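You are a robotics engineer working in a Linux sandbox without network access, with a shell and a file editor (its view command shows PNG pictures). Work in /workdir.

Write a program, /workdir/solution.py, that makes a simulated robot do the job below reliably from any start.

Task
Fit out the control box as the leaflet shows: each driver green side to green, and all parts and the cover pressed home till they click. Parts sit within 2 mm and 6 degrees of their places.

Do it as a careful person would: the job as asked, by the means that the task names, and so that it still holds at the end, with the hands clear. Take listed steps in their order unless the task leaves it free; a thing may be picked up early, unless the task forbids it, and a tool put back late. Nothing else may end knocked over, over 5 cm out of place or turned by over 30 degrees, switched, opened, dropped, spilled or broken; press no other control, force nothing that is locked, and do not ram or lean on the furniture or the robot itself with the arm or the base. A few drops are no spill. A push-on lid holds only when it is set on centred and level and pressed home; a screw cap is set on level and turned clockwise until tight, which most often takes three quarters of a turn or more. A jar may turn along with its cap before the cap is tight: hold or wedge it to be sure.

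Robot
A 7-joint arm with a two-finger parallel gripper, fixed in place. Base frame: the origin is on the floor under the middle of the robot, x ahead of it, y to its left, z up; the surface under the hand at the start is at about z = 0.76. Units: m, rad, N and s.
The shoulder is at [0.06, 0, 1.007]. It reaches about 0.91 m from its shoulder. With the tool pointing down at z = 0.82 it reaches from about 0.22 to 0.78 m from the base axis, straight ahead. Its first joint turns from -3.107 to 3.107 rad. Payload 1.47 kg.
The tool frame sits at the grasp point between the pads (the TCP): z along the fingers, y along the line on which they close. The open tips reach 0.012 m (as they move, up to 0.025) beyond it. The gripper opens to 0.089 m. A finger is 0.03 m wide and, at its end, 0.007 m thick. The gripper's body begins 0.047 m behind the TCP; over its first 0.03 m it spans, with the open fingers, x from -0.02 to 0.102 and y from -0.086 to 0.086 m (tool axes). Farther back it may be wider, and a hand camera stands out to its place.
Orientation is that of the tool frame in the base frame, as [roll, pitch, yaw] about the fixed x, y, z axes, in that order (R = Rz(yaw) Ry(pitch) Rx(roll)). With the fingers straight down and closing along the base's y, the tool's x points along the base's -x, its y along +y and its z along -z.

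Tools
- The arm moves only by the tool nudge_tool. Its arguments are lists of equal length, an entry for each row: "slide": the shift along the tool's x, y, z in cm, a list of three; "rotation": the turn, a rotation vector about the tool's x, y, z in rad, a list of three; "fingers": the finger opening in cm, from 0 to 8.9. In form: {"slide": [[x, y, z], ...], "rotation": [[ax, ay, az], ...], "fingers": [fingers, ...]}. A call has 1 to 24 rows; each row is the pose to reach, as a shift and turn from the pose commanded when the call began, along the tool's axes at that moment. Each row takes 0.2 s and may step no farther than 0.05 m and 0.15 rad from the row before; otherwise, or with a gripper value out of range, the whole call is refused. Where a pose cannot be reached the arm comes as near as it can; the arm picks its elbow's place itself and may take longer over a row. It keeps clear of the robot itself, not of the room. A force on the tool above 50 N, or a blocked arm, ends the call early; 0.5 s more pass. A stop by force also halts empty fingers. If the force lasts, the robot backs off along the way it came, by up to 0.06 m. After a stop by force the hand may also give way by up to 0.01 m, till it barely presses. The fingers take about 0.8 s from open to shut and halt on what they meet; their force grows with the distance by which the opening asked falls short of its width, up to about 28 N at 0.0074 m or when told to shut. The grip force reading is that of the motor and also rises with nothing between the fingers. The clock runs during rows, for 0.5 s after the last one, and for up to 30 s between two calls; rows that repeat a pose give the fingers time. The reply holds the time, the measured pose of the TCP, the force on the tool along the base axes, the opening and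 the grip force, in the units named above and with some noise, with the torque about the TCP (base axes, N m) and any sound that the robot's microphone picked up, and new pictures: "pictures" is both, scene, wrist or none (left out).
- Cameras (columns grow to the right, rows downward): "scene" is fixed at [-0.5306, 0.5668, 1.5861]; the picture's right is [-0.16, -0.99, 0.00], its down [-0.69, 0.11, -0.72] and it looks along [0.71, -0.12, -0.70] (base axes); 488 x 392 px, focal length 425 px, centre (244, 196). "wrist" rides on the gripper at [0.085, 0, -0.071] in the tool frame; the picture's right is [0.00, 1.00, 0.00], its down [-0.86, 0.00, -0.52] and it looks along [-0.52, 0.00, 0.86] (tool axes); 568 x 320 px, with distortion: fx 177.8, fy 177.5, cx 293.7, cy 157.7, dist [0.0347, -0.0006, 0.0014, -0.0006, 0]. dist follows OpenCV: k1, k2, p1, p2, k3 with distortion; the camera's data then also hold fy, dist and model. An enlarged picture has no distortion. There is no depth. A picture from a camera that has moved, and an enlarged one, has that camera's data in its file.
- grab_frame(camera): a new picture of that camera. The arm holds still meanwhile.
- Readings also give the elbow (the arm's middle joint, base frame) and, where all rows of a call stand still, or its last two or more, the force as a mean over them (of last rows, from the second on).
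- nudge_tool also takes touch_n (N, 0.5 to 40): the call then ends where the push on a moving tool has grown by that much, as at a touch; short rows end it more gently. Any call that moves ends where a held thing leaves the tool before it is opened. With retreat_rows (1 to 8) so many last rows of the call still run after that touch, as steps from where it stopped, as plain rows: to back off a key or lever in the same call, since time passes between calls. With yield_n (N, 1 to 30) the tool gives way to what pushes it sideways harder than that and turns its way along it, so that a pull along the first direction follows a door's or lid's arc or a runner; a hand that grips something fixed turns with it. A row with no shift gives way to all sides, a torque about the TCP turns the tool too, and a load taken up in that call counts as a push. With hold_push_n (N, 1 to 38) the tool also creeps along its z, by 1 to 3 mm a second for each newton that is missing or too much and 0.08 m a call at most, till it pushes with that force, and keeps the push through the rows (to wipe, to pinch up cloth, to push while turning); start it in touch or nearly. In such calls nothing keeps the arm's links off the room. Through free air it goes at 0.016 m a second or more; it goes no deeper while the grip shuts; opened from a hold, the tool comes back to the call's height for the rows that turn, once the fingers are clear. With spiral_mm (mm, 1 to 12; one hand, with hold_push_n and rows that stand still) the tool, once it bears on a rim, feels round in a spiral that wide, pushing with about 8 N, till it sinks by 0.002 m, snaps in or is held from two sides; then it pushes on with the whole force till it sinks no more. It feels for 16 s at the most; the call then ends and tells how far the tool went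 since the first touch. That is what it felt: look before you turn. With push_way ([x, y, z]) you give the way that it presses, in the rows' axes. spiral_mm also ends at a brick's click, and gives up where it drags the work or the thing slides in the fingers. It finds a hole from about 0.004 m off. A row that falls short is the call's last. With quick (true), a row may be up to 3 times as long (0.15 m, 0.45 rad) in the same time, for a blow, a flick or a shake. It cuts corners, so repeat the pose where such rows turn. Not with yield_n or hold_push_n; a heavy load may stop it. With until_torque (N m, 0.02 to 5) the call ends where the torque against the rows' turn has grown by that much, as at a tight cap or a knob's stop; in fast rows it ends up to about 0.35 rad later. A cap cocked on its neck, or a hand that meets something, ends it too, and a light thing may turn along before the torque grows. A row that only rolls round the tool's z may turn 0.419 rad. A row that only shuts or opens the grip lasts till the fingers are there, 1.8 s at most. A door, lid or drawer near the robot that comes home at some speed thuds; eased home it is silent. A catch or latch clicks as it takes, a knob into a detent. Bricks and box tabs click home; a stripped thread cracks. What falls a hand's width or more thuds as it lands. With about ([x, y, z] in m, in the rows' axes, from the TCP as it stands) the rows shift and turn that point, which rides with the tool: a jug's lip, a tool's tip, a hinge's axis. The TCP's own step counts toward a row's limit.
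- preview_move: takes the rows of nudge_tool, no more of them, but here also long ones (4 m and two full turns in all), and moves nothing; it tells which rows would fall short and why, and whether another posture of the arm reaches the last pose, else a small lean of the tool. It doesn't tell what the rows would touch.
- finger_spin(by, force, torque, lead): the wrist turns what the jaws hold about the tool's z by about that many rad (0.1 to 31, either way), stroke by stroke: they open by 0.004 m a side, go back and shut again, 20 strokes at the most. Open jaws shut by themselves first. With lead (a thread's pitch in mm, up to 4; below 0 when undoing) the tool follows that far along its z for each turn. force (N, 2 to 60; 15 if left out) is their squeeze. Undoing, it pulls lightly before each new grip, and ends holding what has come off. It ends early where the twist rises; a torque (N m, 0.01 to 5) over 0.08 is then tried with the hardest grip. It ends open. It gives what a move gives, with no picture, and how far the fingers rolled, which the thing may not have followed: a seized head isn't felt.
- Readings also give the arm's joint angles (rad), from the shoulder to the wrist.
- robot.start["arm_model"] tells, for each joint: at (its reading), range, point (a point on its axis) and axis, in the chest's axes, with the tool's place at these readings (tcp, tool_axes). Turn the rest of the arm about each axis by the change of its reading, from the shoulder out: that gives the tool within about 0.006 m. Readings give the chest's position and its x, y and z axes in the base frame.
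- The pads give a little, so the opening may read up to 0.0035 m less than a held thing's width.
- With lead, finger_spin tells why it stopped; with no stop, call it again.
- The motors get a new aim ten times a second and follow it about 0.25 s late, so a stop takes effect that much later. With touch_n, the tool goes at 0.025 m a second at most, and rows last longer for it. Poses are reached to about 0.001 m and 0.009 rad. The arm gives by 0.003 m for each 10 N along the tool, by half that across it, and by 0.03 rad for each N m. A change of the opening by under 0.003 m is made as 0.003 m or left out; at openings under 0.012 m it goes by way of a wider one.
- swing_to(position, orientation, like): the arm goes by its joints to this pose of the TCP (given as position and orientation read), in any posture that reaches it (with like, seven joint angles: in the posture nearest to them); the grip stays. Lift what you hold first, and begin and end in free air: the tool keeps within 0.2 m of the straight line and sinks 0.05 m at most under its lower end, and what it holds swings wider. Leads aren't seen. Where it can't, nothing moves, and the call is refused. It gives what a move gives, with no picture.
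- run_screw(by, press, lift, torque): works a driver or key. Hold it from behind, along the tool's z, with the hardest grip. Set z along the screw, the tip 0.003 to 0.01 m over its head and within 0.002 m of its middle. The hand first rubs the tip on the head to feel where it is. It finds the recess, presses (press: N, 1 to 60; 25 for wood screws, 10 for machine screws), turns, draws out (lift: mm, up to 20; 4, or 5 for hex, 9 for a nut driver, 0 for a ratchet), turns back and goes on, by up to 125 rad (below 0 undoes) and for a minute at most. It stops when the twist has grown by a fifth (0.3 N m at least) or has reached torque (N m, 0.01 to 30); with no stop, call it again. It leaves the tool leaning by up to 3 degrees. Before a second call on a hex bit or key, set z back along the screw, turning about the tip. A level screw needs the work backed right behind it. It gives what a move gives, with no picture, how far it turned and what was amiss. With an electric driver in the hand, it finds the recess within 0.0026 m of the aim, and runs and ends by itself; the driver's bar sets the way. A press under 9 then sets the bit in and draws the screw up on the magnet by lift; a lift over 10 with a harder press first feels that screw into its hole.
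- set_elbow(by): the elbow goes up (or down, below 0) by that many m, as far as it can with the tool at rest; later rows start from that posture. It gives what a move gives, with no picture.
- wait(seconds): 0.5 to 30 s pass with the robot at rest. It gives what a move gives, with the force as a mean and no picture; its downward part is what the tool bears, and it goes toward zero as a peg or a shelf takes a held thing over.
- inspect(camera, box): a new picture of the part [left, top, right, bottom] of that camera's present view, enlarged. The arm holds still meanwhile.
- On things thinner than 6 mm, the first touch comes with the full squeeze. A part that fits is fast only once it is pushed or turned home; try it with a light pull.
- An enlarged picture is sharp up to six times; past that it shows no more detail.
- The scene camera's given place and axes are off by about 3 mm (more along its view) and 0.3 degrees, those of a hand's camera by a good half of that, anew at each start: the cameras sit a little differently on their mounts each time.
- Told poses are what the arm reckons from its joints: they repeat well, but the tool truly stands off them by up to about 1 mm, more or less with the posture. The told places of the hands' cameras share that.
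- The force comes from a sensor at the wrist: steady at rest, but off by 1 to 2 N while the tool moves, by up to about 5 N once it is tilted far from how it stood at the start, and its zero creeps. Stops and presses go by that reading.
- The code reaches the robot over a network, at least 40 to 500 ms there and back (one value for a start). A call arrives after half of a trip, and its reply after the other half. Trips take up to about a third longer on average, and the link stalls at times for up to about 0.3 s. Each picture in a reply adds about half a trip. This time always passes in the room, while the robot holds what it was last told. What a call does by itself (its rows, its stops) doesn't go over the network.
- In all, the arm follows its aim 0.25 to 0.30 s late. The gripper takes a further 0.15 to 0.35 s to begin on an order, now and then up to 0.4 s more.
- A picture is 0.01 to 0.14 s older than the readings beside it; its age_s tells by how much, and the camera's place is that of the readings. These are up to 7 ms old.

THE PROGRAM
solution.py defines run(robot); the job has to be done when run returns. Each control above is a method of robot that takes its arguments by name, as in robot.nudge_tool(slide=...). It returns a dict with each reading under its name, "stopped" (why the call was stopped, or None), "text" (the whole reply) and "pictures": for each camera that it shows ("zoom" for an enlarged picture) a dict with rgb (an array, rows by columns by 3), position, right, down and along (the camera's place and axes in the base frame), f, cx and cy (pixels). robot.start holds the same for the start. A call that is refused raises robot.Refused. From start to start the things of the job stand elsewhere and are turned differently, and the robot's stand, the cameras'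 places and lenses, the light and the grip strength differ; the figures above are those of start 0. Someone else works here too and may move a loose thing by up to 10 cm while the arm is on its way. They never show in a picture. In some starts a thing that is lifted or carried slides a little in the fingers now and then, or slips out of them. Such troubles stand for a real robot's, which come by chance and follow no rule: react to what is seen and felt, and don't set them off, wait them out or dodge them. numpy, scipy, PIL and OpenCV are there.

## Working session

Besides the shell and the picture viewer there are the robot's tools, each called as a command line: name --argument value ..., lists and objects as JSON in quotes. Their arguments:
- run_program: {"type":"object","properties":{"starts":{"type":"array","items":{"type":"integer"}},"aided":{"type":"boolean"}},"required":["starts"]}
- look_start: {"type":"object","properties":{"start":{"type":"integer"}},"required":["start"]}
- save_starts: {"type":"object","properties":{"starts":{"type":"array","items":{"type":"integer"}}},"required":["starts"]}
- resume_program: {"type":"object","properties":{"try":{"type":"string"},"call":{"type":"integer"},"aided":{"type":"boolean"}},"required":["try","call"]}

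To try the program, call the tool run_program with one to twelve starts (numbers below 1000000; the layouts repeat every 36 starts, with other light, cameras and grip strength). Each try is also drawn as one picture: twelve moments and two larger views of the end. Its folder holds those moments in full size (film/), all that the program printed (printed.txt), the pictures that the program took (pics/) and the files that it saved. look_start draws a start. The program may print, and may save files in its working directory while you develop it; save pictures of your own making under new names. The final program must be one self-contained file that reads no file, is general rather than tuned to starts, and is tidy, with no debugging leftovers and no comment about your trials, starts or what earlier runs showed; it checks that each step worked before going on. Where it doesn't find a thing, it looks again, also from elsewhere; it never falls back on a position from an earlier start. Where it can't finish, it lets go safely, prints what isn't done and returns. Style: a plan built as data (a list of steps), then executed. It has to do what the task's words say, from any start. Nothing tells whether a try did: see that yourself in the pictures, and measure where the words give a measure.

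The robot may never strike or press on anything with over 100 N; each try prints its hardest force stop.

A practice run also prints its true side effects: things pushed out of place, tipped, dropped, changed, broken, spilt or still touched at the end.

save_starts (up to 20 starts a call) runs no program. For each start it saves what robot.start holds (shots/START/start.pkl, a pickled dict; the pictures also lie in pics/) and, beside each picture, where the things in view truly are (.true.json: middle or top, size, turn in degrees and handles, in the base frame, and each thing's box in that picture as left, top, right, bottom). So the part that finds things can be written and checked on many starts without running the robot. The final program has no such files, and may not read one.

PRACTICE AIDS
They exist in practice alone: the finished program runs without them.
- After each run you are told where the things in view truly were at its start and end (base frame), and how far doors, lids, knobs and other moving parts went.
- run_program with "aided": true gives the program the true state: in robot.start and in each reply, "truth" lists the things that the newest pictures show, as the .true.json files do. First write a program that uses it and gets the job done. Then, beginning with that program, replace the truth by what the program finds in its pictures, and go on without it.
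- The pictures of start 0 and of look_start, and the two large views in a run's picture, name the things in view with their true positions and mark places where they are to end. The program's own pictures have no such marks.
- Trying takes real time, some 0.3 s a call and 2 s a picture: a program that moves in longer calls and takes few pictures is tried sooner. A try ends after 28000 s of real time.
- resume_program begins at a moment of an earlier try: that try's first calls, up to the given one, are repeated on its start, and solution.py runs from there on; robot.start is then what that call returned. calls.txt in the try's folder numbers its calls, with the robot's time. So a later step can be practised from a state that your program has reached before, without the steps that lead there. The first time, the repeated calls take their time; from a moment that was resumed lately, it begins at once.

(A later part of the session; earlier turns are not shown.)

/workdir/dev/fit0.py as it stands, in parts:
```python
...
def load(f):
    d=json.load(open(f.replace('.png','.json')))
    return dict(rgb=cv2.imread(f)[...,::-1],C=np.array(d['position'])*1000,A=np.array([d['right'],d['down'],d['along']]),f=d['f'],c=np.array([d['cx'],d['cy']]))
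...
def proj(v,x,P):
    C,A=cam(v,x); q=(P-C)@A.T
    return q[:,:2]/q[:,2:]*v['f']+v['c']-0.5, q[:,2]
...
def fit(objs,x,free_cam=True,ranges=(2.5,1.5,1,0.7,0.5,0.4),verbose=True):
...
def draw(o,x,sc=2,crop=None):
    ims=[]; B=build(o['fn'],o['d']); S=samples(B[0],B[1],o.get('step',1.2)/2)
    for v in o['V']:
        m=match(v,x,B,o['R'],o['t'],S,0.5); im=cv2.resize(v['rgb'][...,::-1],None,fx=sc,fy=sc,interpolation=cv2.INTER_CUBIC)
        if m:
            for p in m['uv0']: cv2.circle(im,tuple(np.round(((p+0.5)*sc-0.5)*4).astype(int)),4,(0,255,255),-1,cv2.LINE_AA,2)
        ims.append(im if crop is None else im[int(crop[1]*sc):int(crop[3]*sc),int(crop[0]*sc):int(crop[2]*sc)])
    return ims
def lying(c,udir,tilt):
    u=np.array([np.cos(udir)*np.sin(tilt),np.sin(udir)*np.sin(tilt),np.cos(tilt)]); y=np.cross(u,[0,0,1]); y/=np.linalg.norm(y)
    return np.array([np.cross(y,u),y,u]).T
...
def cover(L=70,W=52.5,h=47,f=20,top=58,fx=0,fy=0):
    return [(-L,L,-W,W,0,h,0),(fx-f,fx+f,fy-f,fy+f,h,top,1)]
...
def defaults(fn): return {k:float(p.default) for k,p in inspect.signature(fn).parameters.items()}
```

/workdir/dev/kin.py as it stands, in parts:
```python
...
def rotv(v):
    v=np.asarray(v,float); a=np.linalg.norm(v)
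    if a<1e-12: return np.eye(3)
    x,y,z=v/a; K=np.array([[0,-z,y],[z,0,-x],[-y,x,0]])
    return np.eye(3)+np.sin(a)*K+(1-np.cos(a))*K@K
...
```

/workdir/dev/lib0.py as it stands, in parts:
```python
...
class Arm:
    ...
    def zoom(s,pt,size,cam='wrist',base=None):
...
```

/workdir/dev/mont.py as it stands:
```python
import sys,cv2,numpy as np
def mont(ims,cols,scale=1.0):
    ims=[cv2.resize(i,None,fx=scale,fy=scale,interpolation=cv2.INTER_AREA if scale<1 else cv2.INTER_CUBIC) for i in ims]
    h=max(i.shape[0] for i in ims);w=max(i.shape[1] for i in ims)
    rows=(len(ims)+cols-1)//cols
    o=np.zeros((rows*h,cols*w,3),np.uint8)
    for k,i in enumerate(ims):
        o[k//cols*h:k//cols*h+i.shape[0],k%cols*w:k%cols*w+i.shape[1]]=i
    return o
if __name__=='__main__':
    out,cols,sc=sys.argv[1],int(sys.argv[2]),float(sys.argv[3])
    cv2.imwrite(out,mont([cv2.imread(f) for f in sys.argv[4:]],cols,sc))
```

View /workdir/dev/m1.png

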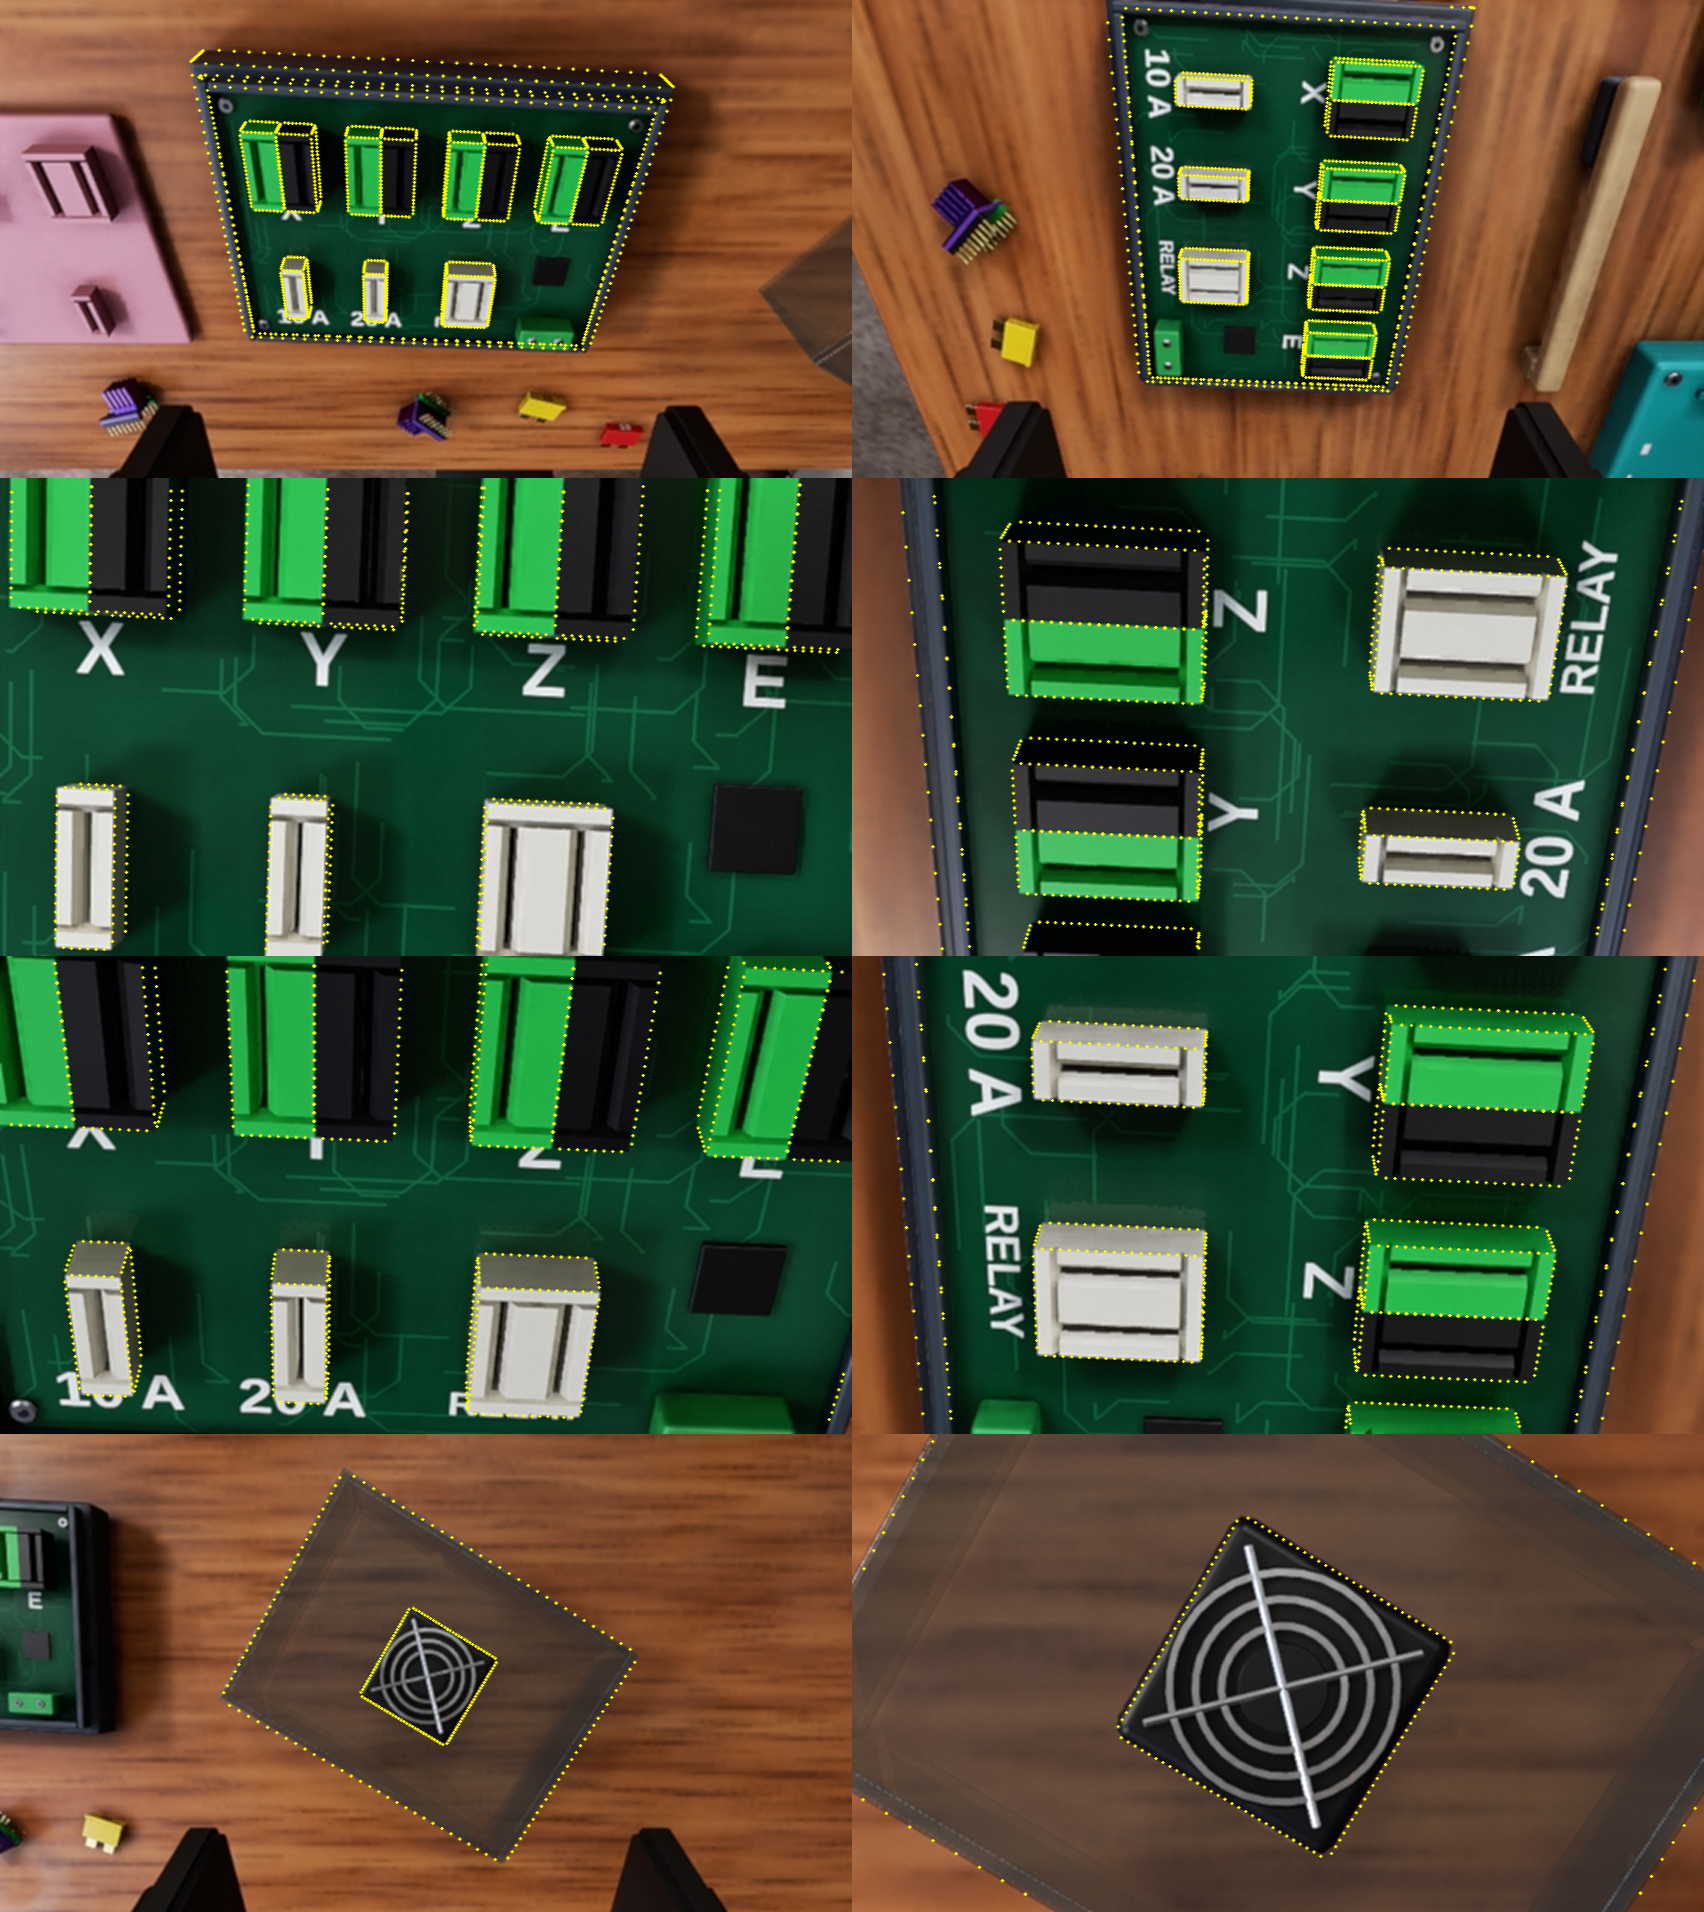

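View /workdir/dev/m2.png

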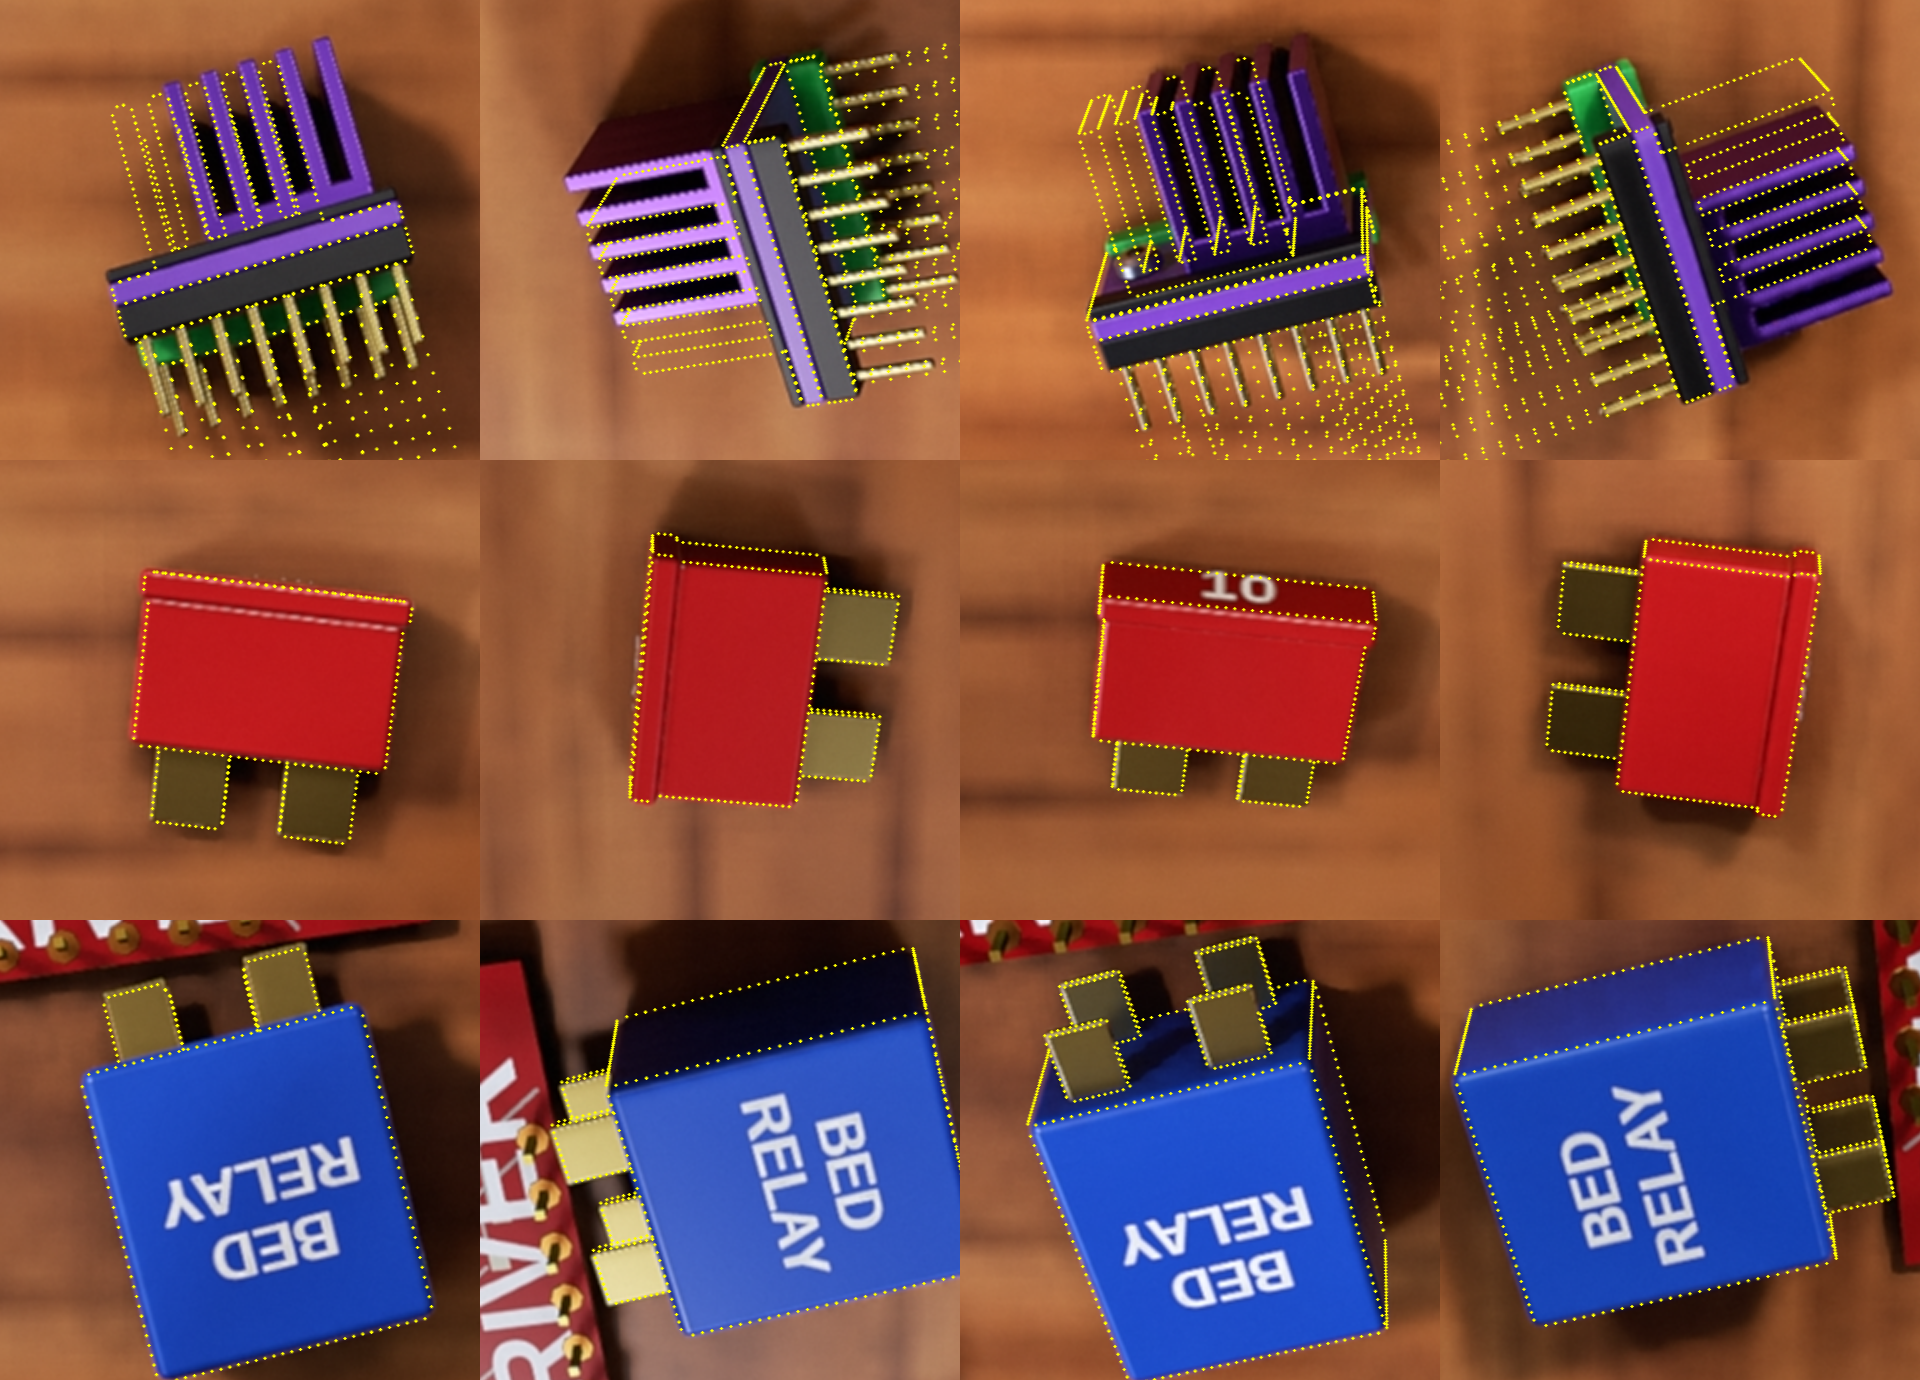

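```bash
cd /workdir && cat > dev/f1.py <<'E'
from fit0 import *
Z=sorted(glob.glob('runs/005_start1/pics/*zoom.png'))
V=lambda *ks:[load(Z[10*v+k]) for k in ks for v in range(4)]
rz=lambda a:rotv([0,0,np.radians(a)])
b=dict(fn=box,d=defaults(box),V=V(6,7),R=rz(-93),t=np.array([604.5,101,760.]),free=[],step=2.5,dof=np.array([1,1,0,0,0,1]))
b['d'].update(h=15,l=67,w=49.5,rim=19,pcb=18.6,dx=30,dy=25,sl=12.5,sw=10.1,f1=-45,f2=-17,fy=-21,fl=10.65,fw=3.8,rx=16,rw=8.3,rl=11.4,top=27)
c=dict(fn=cover,d=defaults(cover),V=V(4,5),R=rz(59),t=np.array([576,-121,760.]),free=[],step=2.5,dof=np.array([1,1,0,0,0,1]))
c['d'].update(h=44,top=57)
def L(fn,c,ud,tilt,zc,k):
    R=lying(c,np.radians(ud),np.radians(tilt))
    return dict(fn=fn,d=defaults(fn),V=V(k),R=R,t=np.array(c)-R[:,2]*zc,free=[],step=1.0)
d=L(driver,[504,243.5,767],16,102,5.5,0); f=L(fuse,[473,2,762.3],-6,87,3,1); f2=L(fuse,[495,46,762.3],-19,87,3,2); r=L(relay,[715,266.5,767.8],194,90,9,3)
d['d'].update(y0=-2.5,y1=8.5,fin=1.0,pin=5.5)
O=[b,c,d,f,f2,r]
x=np.array([-1,-0.3,-1.5,0,0,0.])
x=fit(O,x,ranges=(2,1.5,1))
b['free']=[k for k in b['d'] if k not in('L','W','th','dx','top','f1','f2','rx','x0')]; c['free']=['h','f','top']
for o in O[2:]: o['free']=[k for k in o['d'] if k not in ()]
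d['free']=['sx','y0','y1','top','base','fin','st','w']
x=fit(O,x,ranges=(1.5,1,1,0.7,0.5,0.4,0.4))
for o in O: print(o['t'],'tilt',np.degrees(np.arccos(o['R'][2,2])).round(1),o['R'][2,1].round(3),{k:round(float(v),2) for k,v in o['d'].items()})
cv2.imwrite('dev/m2.png',mont(sum([draw(o,x,2,(160,50,400,280)) for o in (d,)],[]),4))
# orthographic top view of sockets
ims=[]
for v in b['V'][4:]:
    gx,gy=np.meshgrid(np.arange(-24,27,0.1),np.arange(-34,-8,0.1))
    P=np.stack([gx,gy,0*gx+27],-1).reshape(-1,3)@b['R'].T+b['t']
    uv=proj(v,x,P)[0].reshape(*gx.shape,2).astype(np.float32)
    im=cv2.remap(v['rgb'][...,::-1],uv[...,0],uv[...,1],cv2.INTER_CUBIC)
    for k in range(0,510,10): cv2.line(im,(k,0),(k,6),(0,255,255))
    for k in range(0,260,10): cv2.line(im,(0,k),(6,k),(0,255,255))
    ims.append(im)
cv2.imwrite('dev/m1.png',np.vstack([cv2.imread('dev/m2.png')[:,:1920],cv2.resize(mont(ims,2),(1920,979))]))
E
time python3 dev/f1.py | tail -7
```

```text
0.4 med 0.053 [-0.962 -0.988 -3.234  1.151  0.243  0.758]
[604.195 101.61  760.   ] tilt 0.0 0.0 {'L': 70.0, 'W': 52.5, 'h': 13.94, 'l': 66.8, 'w': 49.29, 'rim': 17.94, 'th': 2.0, 'pcb': 18.16, 'top': 27.0, 'dx': 30.0, 'x0': 0.0, 'dy': 24.99, 'sw': 10.0, 'sl': 12.56, 'f1': -45.0, 'f2': -17.0, 'fy': -21.07, 'fw': 3.78, 'fl': 10.67, 'rx': 16.0, 'rw': 8.27, 'rl': 11.43}
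[ 575.656 -121.176  760.   ] tilt 0.0 0.0 {'L': 70.0, 'W': 52.5, 'h': 42.59, 'f': 19.37, 'top': 56.75, 'fx': 0.0, 'fy': 0.0}
[498.39  242.025 766.736] tilt 103.1 -0.005 {'w': 7.54, 'l': 10.15, 'hh': 2.5, 'pcb': 4.1, 'st': 4.0, 'hw': 2.5, 'sx': 4.82, 'y0': -2.84, 'y1': 8.97, 'top': 17.1, 'base': 7.02, 'fin': 0.94, 'pin': 5.5, 'px': 6.35, 'pp': 2.54}
[469.245   2.428 761.052] tilt 88.1 0.007 {'w': 1.73, 'l': 9.23, 'h': 10.59, 'w2': 2.36, 'l2': 9.55, 'top': 12.27, 'pin': 5.42, 'b0': 2.09, 'b1': 7.27}
[491.454  47.359 760.869] tilt 87.3 -0.013 {'w': 1.6, 'l': 9.28, 'h': 10.44, 'w2': 2.77, 'l2': 9.48, 'top': 12.36, 'pin': 5.34, 'b0': 2.14, 'b1': 7.2}
[724.019 269.205 766.625] tilt 90.2 -0.01 {'w': 7.4, 'l': 11.2, 'h': 24.84, 'pin': 5.44, 'b0': 3.19, 'b1': 8.09, 'px': 4.5}
real	0m15.851s
user	0m25.103s
sys	0m0.222s
```

View /workdir/dev/m1.png

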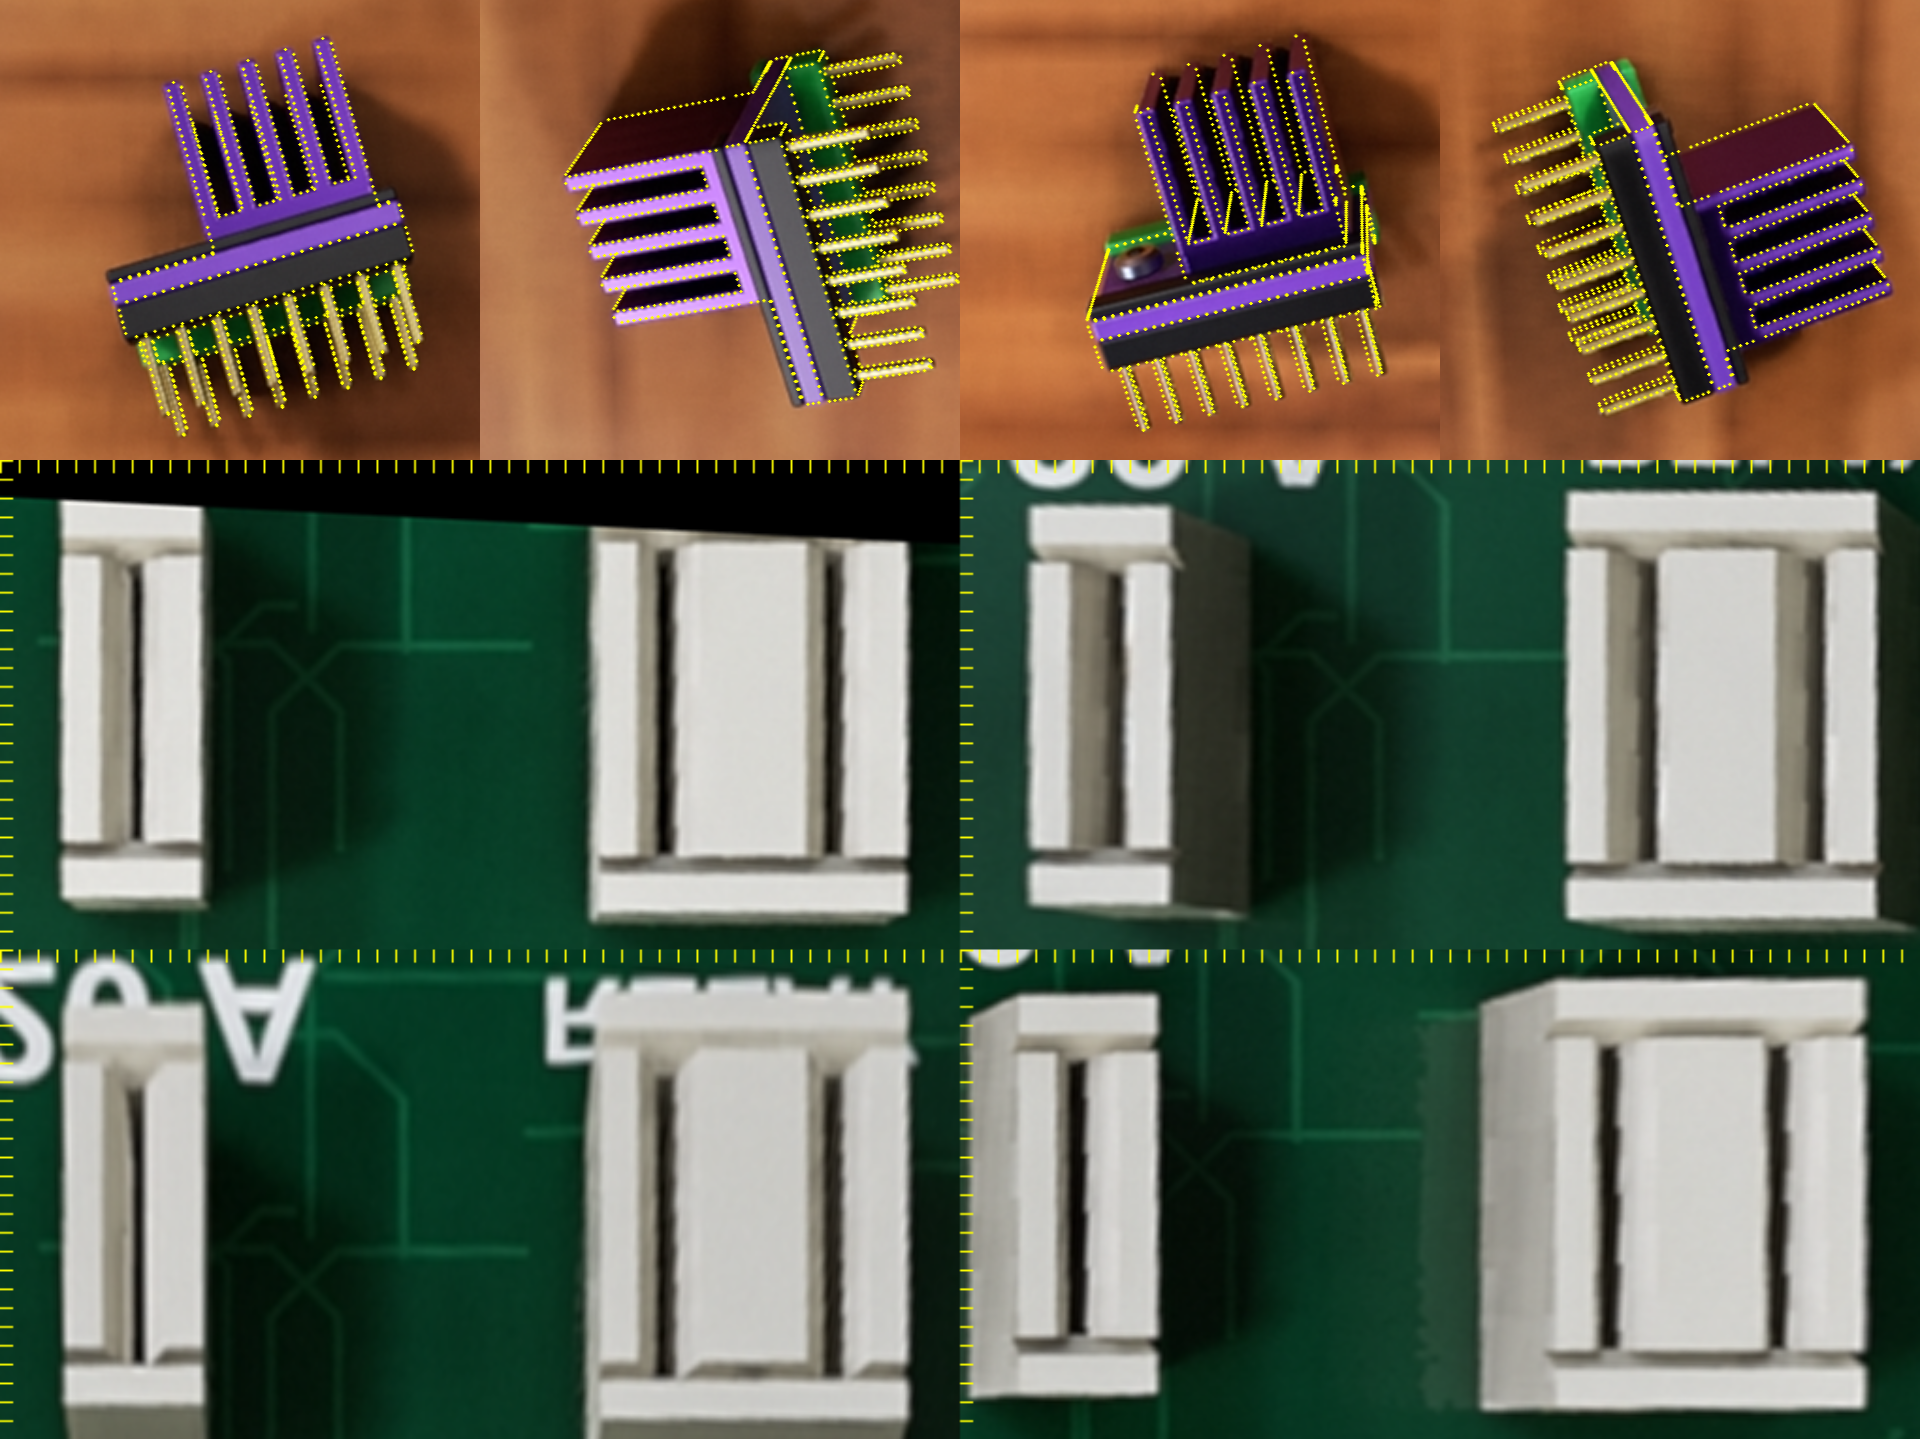

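```bash
cd /workdir
mkdir -p src && cat > src/a_geom.py <<'E'
"""Fit out the control box: four drivers, two fuses, the relay and the cover.

The parts lie on their sides. Each one is carried to a clear spot at the bench's
front edge, gripped there from the side, turned upright, lined up over its socket
with the wrist camera and pressed home. Lengths are in mm, angles in rad, and a
pose is a 4 x 4 matrix in the base frame.
"""
from collections import namedtuple
from itertools import product

import cv2
import numpy as np
from scipy.spatial.transform import Rotation

BENCH = 760.0
X, Y, Z = np.eye(3)


class Trouble(Exception):
    """A step did not go as planned and may be tried again."""


# ---------------------------------------------------------------- geometry

def unit(v):
    return v / np.maximum(np.linalg.norm(v, axis=-1, keepdims=True), 1e-12)


def shift(v):
    pose = np.eye(4)
    pose[:3, 3] = v
    return pose


def turn(v):
    pose = np.eye(4)
    pose[:3, :3] = cv2.Rodrigues(np.asarray(v, float))[0]
    return pose


def inverse(pose):
    return np.linalg.inv(pose)


def carry(pose, points):
    return np.asarray(points) @ pose[:3, :3].T + pose[:3, 3]


def turn_vector(pose):
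    return Rotation.from_matrix(pose[:3, :3]).as_rotvec()


def heading(v):
    return np.arctan2(v[1], v[0])


def level(angle):
    return np.array([np.cos(angle), np.sin(angle), 0.0])


def wrap(angle, period=2 * np.pi):
    return (angle + period / 2) % period - period / 2


def lattice(*axes):
    return np.stack(np.meshgrid(*axes, indexing="ij"), -1).reshape(-1, len(axes))


class Shape:
    """A rigid thing made of blocks (x0, x1, y0, y1, z0, z1, colour)."""

    def __init__(self, blocks, step=1.2):
        self.blocks = blocks
        bounds = np.array([b[:6] for b in blocks], float).reshape(-1, 3, 2)
        self.lo, self.hi = bounds.min(2), bounds.max(2)
        self.colours = sorted({b[6] for b in blocks})
        self.colour = np.array([self.colours.index(b[6]) for b in blocks])
        self.middle = (self.lo.min(0) + self.hi.max(0)) / 2
        self.radius = np.linalg.norm(self.hi.max(0) - self.middle)
        self.corners = np.concatenate([lattice(*b) for b in bounds])
        points, axes = [], []
        for lo, hi in zip(self.lo, self.hi):
            for axis in range(3):
                count = min(int((hi - lo)[axis] / step), 24)
                spans = [(lo[k], hi[k]) for k in range(3)]
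                spans[axis] = np.linspace(lo[axis], hi[axis], count + 2)[1:-1]
                points.append(lattice(*spans))
                axes += [axis] * (4 * count)
        self.edge_points, self.edge_ways = np.concatenate(points), np.eye(3)[axes]

    def cast(self, origin, rays):
        """Each ray's first hit: distance in ray lengths, block (-1: none) and face axis."""
        slope = (1 / np.where(np.abs(rays) < 1e-9, 1e-9, rays)).astype(np.float32)
        enter, leave = [], np.inf
        for k in range(3):
            a = slope[:, k, None] * (self.lo[:, k] - origin[k]).astype(np.float32)
            b = slope[:, k, None] * (self.hi[:, k] - origin[k]).astype(np.float32)
            enter.append(np.minimum(a, b))
            leave = np.minimum(leave, np.maximum(a, b))
        hit = np.maximum(np.maximum(enter[0], enter[1]), enter[2])
        hit[(hit > leave) | (hit < 0)] = np.inf
        rows, block = np.arange(len(rays)), hit.argmin(1)
        face = np.argmax([e[rows, block] for e in enter], 0)
        hit = hit[rows, block]
        return hit, np.where(np.isfinite(hit), block, -1), face

    def distance(self, points):
        """How far the points (in the shape's frame) are from the shape."""
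        gaps = np.maximum(np.maximum(self.lo - points[:, None], points[:, None] - self.hi), 0)
        return np.sqrt((gaps ** 2).sum(2).min(1))


E
cat > src/d_arm.py <<'E'
# ---------------------------------------------------------------- the arm

CAMERA = np.array([85.0, 0.0, -71.0])


def tool_axes(yaw, tilt=0.0):
    """Fingers down, the camera toward `yaw`; a positive tilt raises the camera."""
    return turn(Z * (yaw + np.pi)) @ turn(Y * tilt) @ np.diag([-1.0, 1, -1, 1])


class Kinematics:
    """The arm's joints, as the start readings describe them."""

    def __init__(self, start):
        model = start["arm_model"]
        chest = shift(1000 * np.array(start["chest position"]))
        chest[:3, :3] = np.array(start["chest axes"]).T
        self.zero = np.array(model["at"])
        self.low, self.high = np.array(model["range"]).T
        self.points = carry(chest, 1000 * np.array(model["point"]))
        self.axes = unit(np.array(model["axis"]) @ chest[:3, :3].T)
        tool = shift(1000 * np.array(model["tcp"]))
        tool[:3, :3] = Rotation.from_matrix(np.array(model["tool_axes"]).T).as_matrix()
        self.tool = chest @ tool

    def forward(self, joints):
        """The tool's pose, and a point on and the direction of each joint's axis."""
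        rot, offset = np.eye(3), np.zeros(3)
        points, axes = [], []
        for point, axis, angle in zip(self.points, self.axes, joints - self.zero):
            points.append(rot @ point + offset)
            axes.append(rot @ axis)
            rot = rot @ cv2.Rodrigues(axis * angle)[0]
            offset = points[-1] - rot @ point
        pose = shift(offset)
        pose[:3, :3] = rot
        return pose @ self.tool, np.array(points), np.array(axes)

    def solve(self, goal, joints):
        """Joint angles near the given ones that reach the goal, or None."""
        low, high = self.low + 0.08, self.high - 0.08
        low[3] = 0.55
        joints = np.clip(joints, low, high)
        for _ in range(40):
            pose, points, axes = self.forward(joints)
            error = np.r_[goal[:3, 3] - pose[:3, 3], 250 * turn_vector(goal @ inverse(pose))]
            if np.linalg.norm(error) < 0.3:
                return joints
            jacobian = np.r_[np.cross(axes, pose[:3, 3] - points).T, 250 * axes.T]
            for _ in range(2):
                step = jacobian.T @ np.linalg.solve(jacobian @ jacobian.T + 60 * np.eye(6), error)
                jacobian[:, ((joints <= low) & (step < 0)) | ((joints >= high) & (step > 0))] = 0
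            joints = np.clip(joints + step * min(1, 0.5 / (np.abs(step).max() + 1e-9)), low, high)
        return None

    def strain(self, joints):
        """How awkward a posture is: near joint stops, low elbow, wrist close to the base."""
        _, points, _ = self.forward(joints)
        room = np.minimum(joints - self.low, self.high - joints)
        elbow, wrist = points[3], points[5]
        cramped = 210 - np.hypot(*(wrist - points[0])[:2])
        return (8 * (np.maximum(0.45 - room, 0) ** 2).sum() + 0.12 * joints[2] ** 2 + 0.1 * joints[4] ** 2
                + max(0, BENCH + 290 - elbow[2]) / 30 + max(0, cramped) / 20)

    def postures(self, goal, present):
        """Postures that reach the goal, the easiest and nearest first."""
        bearing = heading(goal[:3, 3] - 150 * goal[:3, 2] - self.points[0])
        if np.linalg.norm(goal[:3, 3] - 247 * goal[:3, 2] - self.points[0]) > 726:
            return []
        roll = wrap(bearing - heading(goal[:3, 0] + goal[:3, 2] * goal[2, 0]))
        seeds = [present]
        for side in (0, -1, 1):
            seeds.append(np.array([bearing - 0.6 * side, 0.6, 0.9 * side, 1.8, -0.4 * side, 0.8,
                                   wrap(roll + 0.4 * side)]))
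        found = [q for q in (self.solve(goal, seed) for seed in seeds) if q is not None]
        return sorted(found, key=lambda q: self.strain(q) + 0.05 * ((q - present) ** 2).sum())


class Arm:
    """The robot's controls in mm, with the newest readings."""

    def __init__(self, robot):
        self.robot = robot
        self.kinematics = Kinematics(robot.start)
        self.opening = 89.0
        self.clicks = 0
        self.read(robot.start)

    def read(self, reply):
        self.reply = reply
        self.pose = shift(1000 * np.array(reply["position"]))
        self.pose[:3, :3] = Rotation.from_euler("xyz", reply["orientation"]).as_matrix()
        self.joints = np.array(reply["joint angles"])
        self.width = 1000 * reply["gripper_width"]
        self.force = np.array(reply.get("mean force", reply["contact_force"]))
        self.clicks += "click" in reply["text"]
        return reply["stopped"]

    def rows(self, poses, **options):
        steps = [inverse(self.pose) @ pose for pose in poses]
        return self.read(self.robot.nudge_tool(
            slide=[(s[:3, 3] / 10).tolist() for s in steps],
            rotation=[turn_vector(s).tolist() for s in steps],
            fingers=[self.opening / 10] * len(steps), **options))

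    def move(self, goal, pace=30.0, **options):
        """Go straight to the goal, `pace` mm a row; gives the reason if it was stopped."""
        while True:
            start = self.pose
            way, spin = goal[:3, 3] - start[:3, 3], turn_vector(goal @ inverse(start))
            count = int(max(np.linalg.norm(way) / pace, np.linalg.norm(spin) / 0.13)) + 1
            shares = np.arange(1, min(count, 24) + 1) / count
            stopped = self.rows([shift(start[:3, 3] + s * way) @ turn(s * spin) @ shift(-start[:3, 3]) @ start
                                 for s in shares], **options)
            if stopped or count <= 24:
                return stopped

    def grip(self, opening):
        self.opening = opening
        self.rows([self.pose] * 2)

    def swing(self, joints, goal):
        self.read(self.robot.swing_to(
            position=(goal[:3, 3] / 1000).tolist(), like=joints.tolist(),
            orientation=Rotation.from_matrix(goal[:3, :3]).as_euler("xyz").tolist()))


E
cat > dev/mk.sh <<'E'
#!/bin/bash
# mk.sh [extra files]: concatenates src/[a-y]*.py and extras (default src/z_main.py)
cd /workdir; cat src/[a-y]_*.py ${@:-src/z_main.py} > solution.py; python3 -m py_compile solution.py
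E
chmod +x dev/mk.sh
cat > dev/e3.py <<'E'
np.set_printoptions(precision=2,suppress=True,linewidth=160)
def brief(r): return ' | '.join(l for l in r['text'].split('\n') if not l.startswith(('chest','joints allow','elbow')))
def run(robot):
    a=Arm(robot); K=a.kinematics
    def go(T):
        qs=K.postures(T,a.joints)
        if not qs: print('no posture'); return False
        try: a.swing(qs[0],T)
        except robot.Refused as e: print('REFUSED',e); return False
        print('want',qs[0],'strain',round(K.strain(qs[0]),2),'err',(a.pose-T)[:3,3],brief(a.reply)); return True
    def zoom(pt,size,cam='wrist'):
        c=robot.grab_frame(camera=cam)['pictures'][cam] if cam=='wrist' else robot.start['pictures']['scene']
        d=np.array(pt)/1000-c['position']; z=d@c['along']; x,y=d@c['right']/z,d@c['down']/z
        u=c['cx']+c['f']*x; v=c['cy']+c['f']*y; h=size/2000*c['f']/z
        return robot.inspect(camera=cam,box=[int(u-h),int(v-h),int(u+h),int(v+h)])
    go(shift([500,0,1150])@tool_axes(0,0.3))
    go(shift([560,-300,900])@tool_axes(0,0))
    for w in (89,50,30,20):
        a.grip(w); print(brief(a.reply)); zoom(carry(a.pose,[0,0,10]),60)
    a.grip(0); print(brief(a.reply))
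    # touch bench
    a.move(shift([0,0,-105])@a.pose); print(brief(a.reply))
    print(a.move(shift([0,0,-20])@a.pose,pace=2,touch_n=3)); print(brief(a.reply))
    a.read(robot.wait(seconds=1)); print(brief(a.reply))
    a.move(shift([0,0,8])@a.pose); a.grip(30)
    print(a.move(shift([0,0,-20])@a.pose,pace=1,touch_n=3)); print(brief(a.reply))
    a.move(shift([0,0,60])@a.pose)
    for hd,y in ((0,-300),(-0.6,-300),(0.5,-300),(0,350),(0.7,150)):
        go(shift([490,y,900])@tool_axes(hd,0))
        T=shift([490,y,830])@tool_axes(hd,np.radians(78))@shift(-24.5*Z)
        if go(T):
            a.move(shift([0,0,-45])@a.pose); print(brief(a.reply))
            print(a.move(shift([0,0,-20])@a.pose,pace=1,touch_n=3)); print(brief(a.reply), carry(a.pose,[-15,0,24.5]))
            zoom(a.pose[:3,3],500,'scene')
            a.move(shift([0,0,60])@a.pose)
E
dev/mk.sh dev/e3.py
```

```text
(no output)
```

run_program --starts '[1]' --aided true

```text
start 1: the program ran to its end; ended at 105 s after 52 calls; force stops 2, the hardest at 60 N; side effects: none; picture: runs/006_start1/film.png
truly, at the start (base frame, m): control box middle [0.605, 0.101, 0.774], turned -93.0 degrees; motor driver middle [0.691, 0.312, 0.767], turned -78.0 degrees; motor driver middle [0.495, 0.101, 0.767], turned 134.0 degrees; motor driver middle [0.505, 0.243, 0.767], turned 16.0 degrees; extruder driver middle [0.719, 0.209, 0.767], turned -1.0 degrees; ten-amp fuse middle [0.474, 0.002, 0.762], turned 174.0 degrees; twenty-amp fuse middle [0.496, 0.046, 0.762], turned 161.0 degrees; bed relay middle [0.716, 0.266, 0.768], turned 14.0 degrees; fan cover middle [0.577, -0.121, 0.789], turned 59.0 degrees
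truly, at the end (base frame, m): control box middle [0.612, 0.125, 0.774], turned -82.0 degrees; motor driver middle [0.691, 0.312, 0.767], turned -78.0 degrees; motor driver middle [0.495, 0.101, 0.767], turned 134.0 degrees; motor driver middle [0.505, 0.243, 0.767], turned 16.0 degrees; extruder driver middle [0.719, 0.209, 0.767], turned -1.0 degrees; bed relay middle [0.716, 0.266, 0.768], turned 14.0 degrees; fan cover middle [0.655, 0.004, 0.789], turned 13.0 degrees; antistatic holder middle [0.592, 0.29, 0.766], turned -90.0 degrees; flux brush middle [0.72, 0.09, 0.769], turned -84.0 degrees; lithium cell middle [0.748, 0.169, 0.769], turned -85.0 degrees; driver board middle [0.755, 0.29, 0.764], turned -82.0 degrees; lithium cell middle [0.811, 0.159, 0.769], turned -85.0 degrees; test cradle clamp middle [0.8, 0.057, 0.847], turned to 105.0 degrees (shut 0.0, open 105.0); solder reel middle [0.762, 0.39, 0.796], turned -90.0 degrees; plywood tag middle [0.845, 0.28, 0.762], turned -96.0 degrees; test cradle middle [0.805, -0.01, 0.776], turned -90.0 degrees
truly, parts that move: test cradle clamp turns from 0 (shut) to 105 (open) degrees: 105 at the start, 105 to 105 on the way, 105 at the end; heat gun trigger slides from 0 (shut) to 8 (open) mm: -0 at the start, -0 to -0 on the way, -0 at the end
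he force on the tool changed by as much as was asked; the commanded pose now lies on the row's line, as far along as the tool got
clock: 89.2 | position: [0.466, 0.3501, 0.7797] | orientation: [3.129, -1.361, 0.007] | contact_force: [-0.3, 0.0, 0.2] | moment: [0.0, -0.04, 0.0] | gripper_width: 0.03 | grip_force: 0.1 | joint angles: [0.682, 0.668, 0.394, 2.272, -2.11, 1.44, 2.806] | stopped in row 14: the force on the tool changed by as much as was asked; the commanded pose now lies on the row's line, as far along as the tool got [486.84 349.94 759.93]
want [ 0.34  0.03  0.    2.2  -0.    0.9  -0.36] strain 0.0 err [ 0.7 -0.1  0.3] clock: 95.7 | position: [0.4907, 0.1499, 0.9003] | orientation: [3.138, 0.0, 0.7] | contact_force: [0.4, 0.2, -0.2] | moment: [-0.04, 0.05, 0.0] | gripper_width: 0.03 | grip_force: 0.0 | joint angles: [0.162, 0.035, 0.176, 2.204, -0.012, 0.902, -0.354]
want [-0.94  1.07  0.67  2.76 -0.83 -1.15 -0.81] strain 1.46 err [-19.17  55.84 -41.09] clock: 99.9 | position: [0.4525, 0.1904, 0.794] | orientation: [2.695, -0.614, 1.911] | contact_force: [0.7, -0.2, 2.8] | moment: [0.2, -0.2, -0.1] | gripper_width: 0.0319 | grip_force: 0.1 | joint angles: [-1.136, 0.836, 1.075, 2.601, -1.061, -0.033, -0.977] | stops so far: 1, the hardest at 60 N | stopped: the force on the tool passed its limit at 60 N (the readings are from after the stop); the commanded pose is now the measured one
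clock: 101.2 | position: [0.4388, 0.1952, 0.7805] | orientation: [2.703, -0.621, 1.925] | contact_force: [1.4, -0.5, -1.0] | moment: [0.12, 0.12, 0.13] | gripper_width: 0.0376 | grip_force: 0.0 | joint angles: [-1.072, 0.819, 0.997, 2.616, -1.086, -0.093, -0.972] | stops so far: 2, the hardest at 60 N | stopped in row 2: the force on the tool passed its limit at 50 N (the readings are from after the stop); the commanded pose is now the measured one
stopped in row 1: the force on the tool changed by as much as was asked; the commanded pose now lies on the row's line, as far along as the tool got
clock: 102.6 | position: [0.4418, 0.1961, 0.7808] | orientation: [2.693, -0.622, 1.932] | contact_force: [1.2, -1.1, 4.4] | moment: [0.04, -0.19, -0.07] | gripper_width: 0.0304 | grip_force: 1.9 | joint angles: [-1.058, 0.819, 0.986, 2.608, -1.086, -0.105, -0.972] | stops so far: 2, the hardest at 60 N | stopped in row 1: the force on the tool changed by as much as was asked; the commanded pose now lies on the row's line, as far along as the tool got [451.5  200.48 754.12]
```

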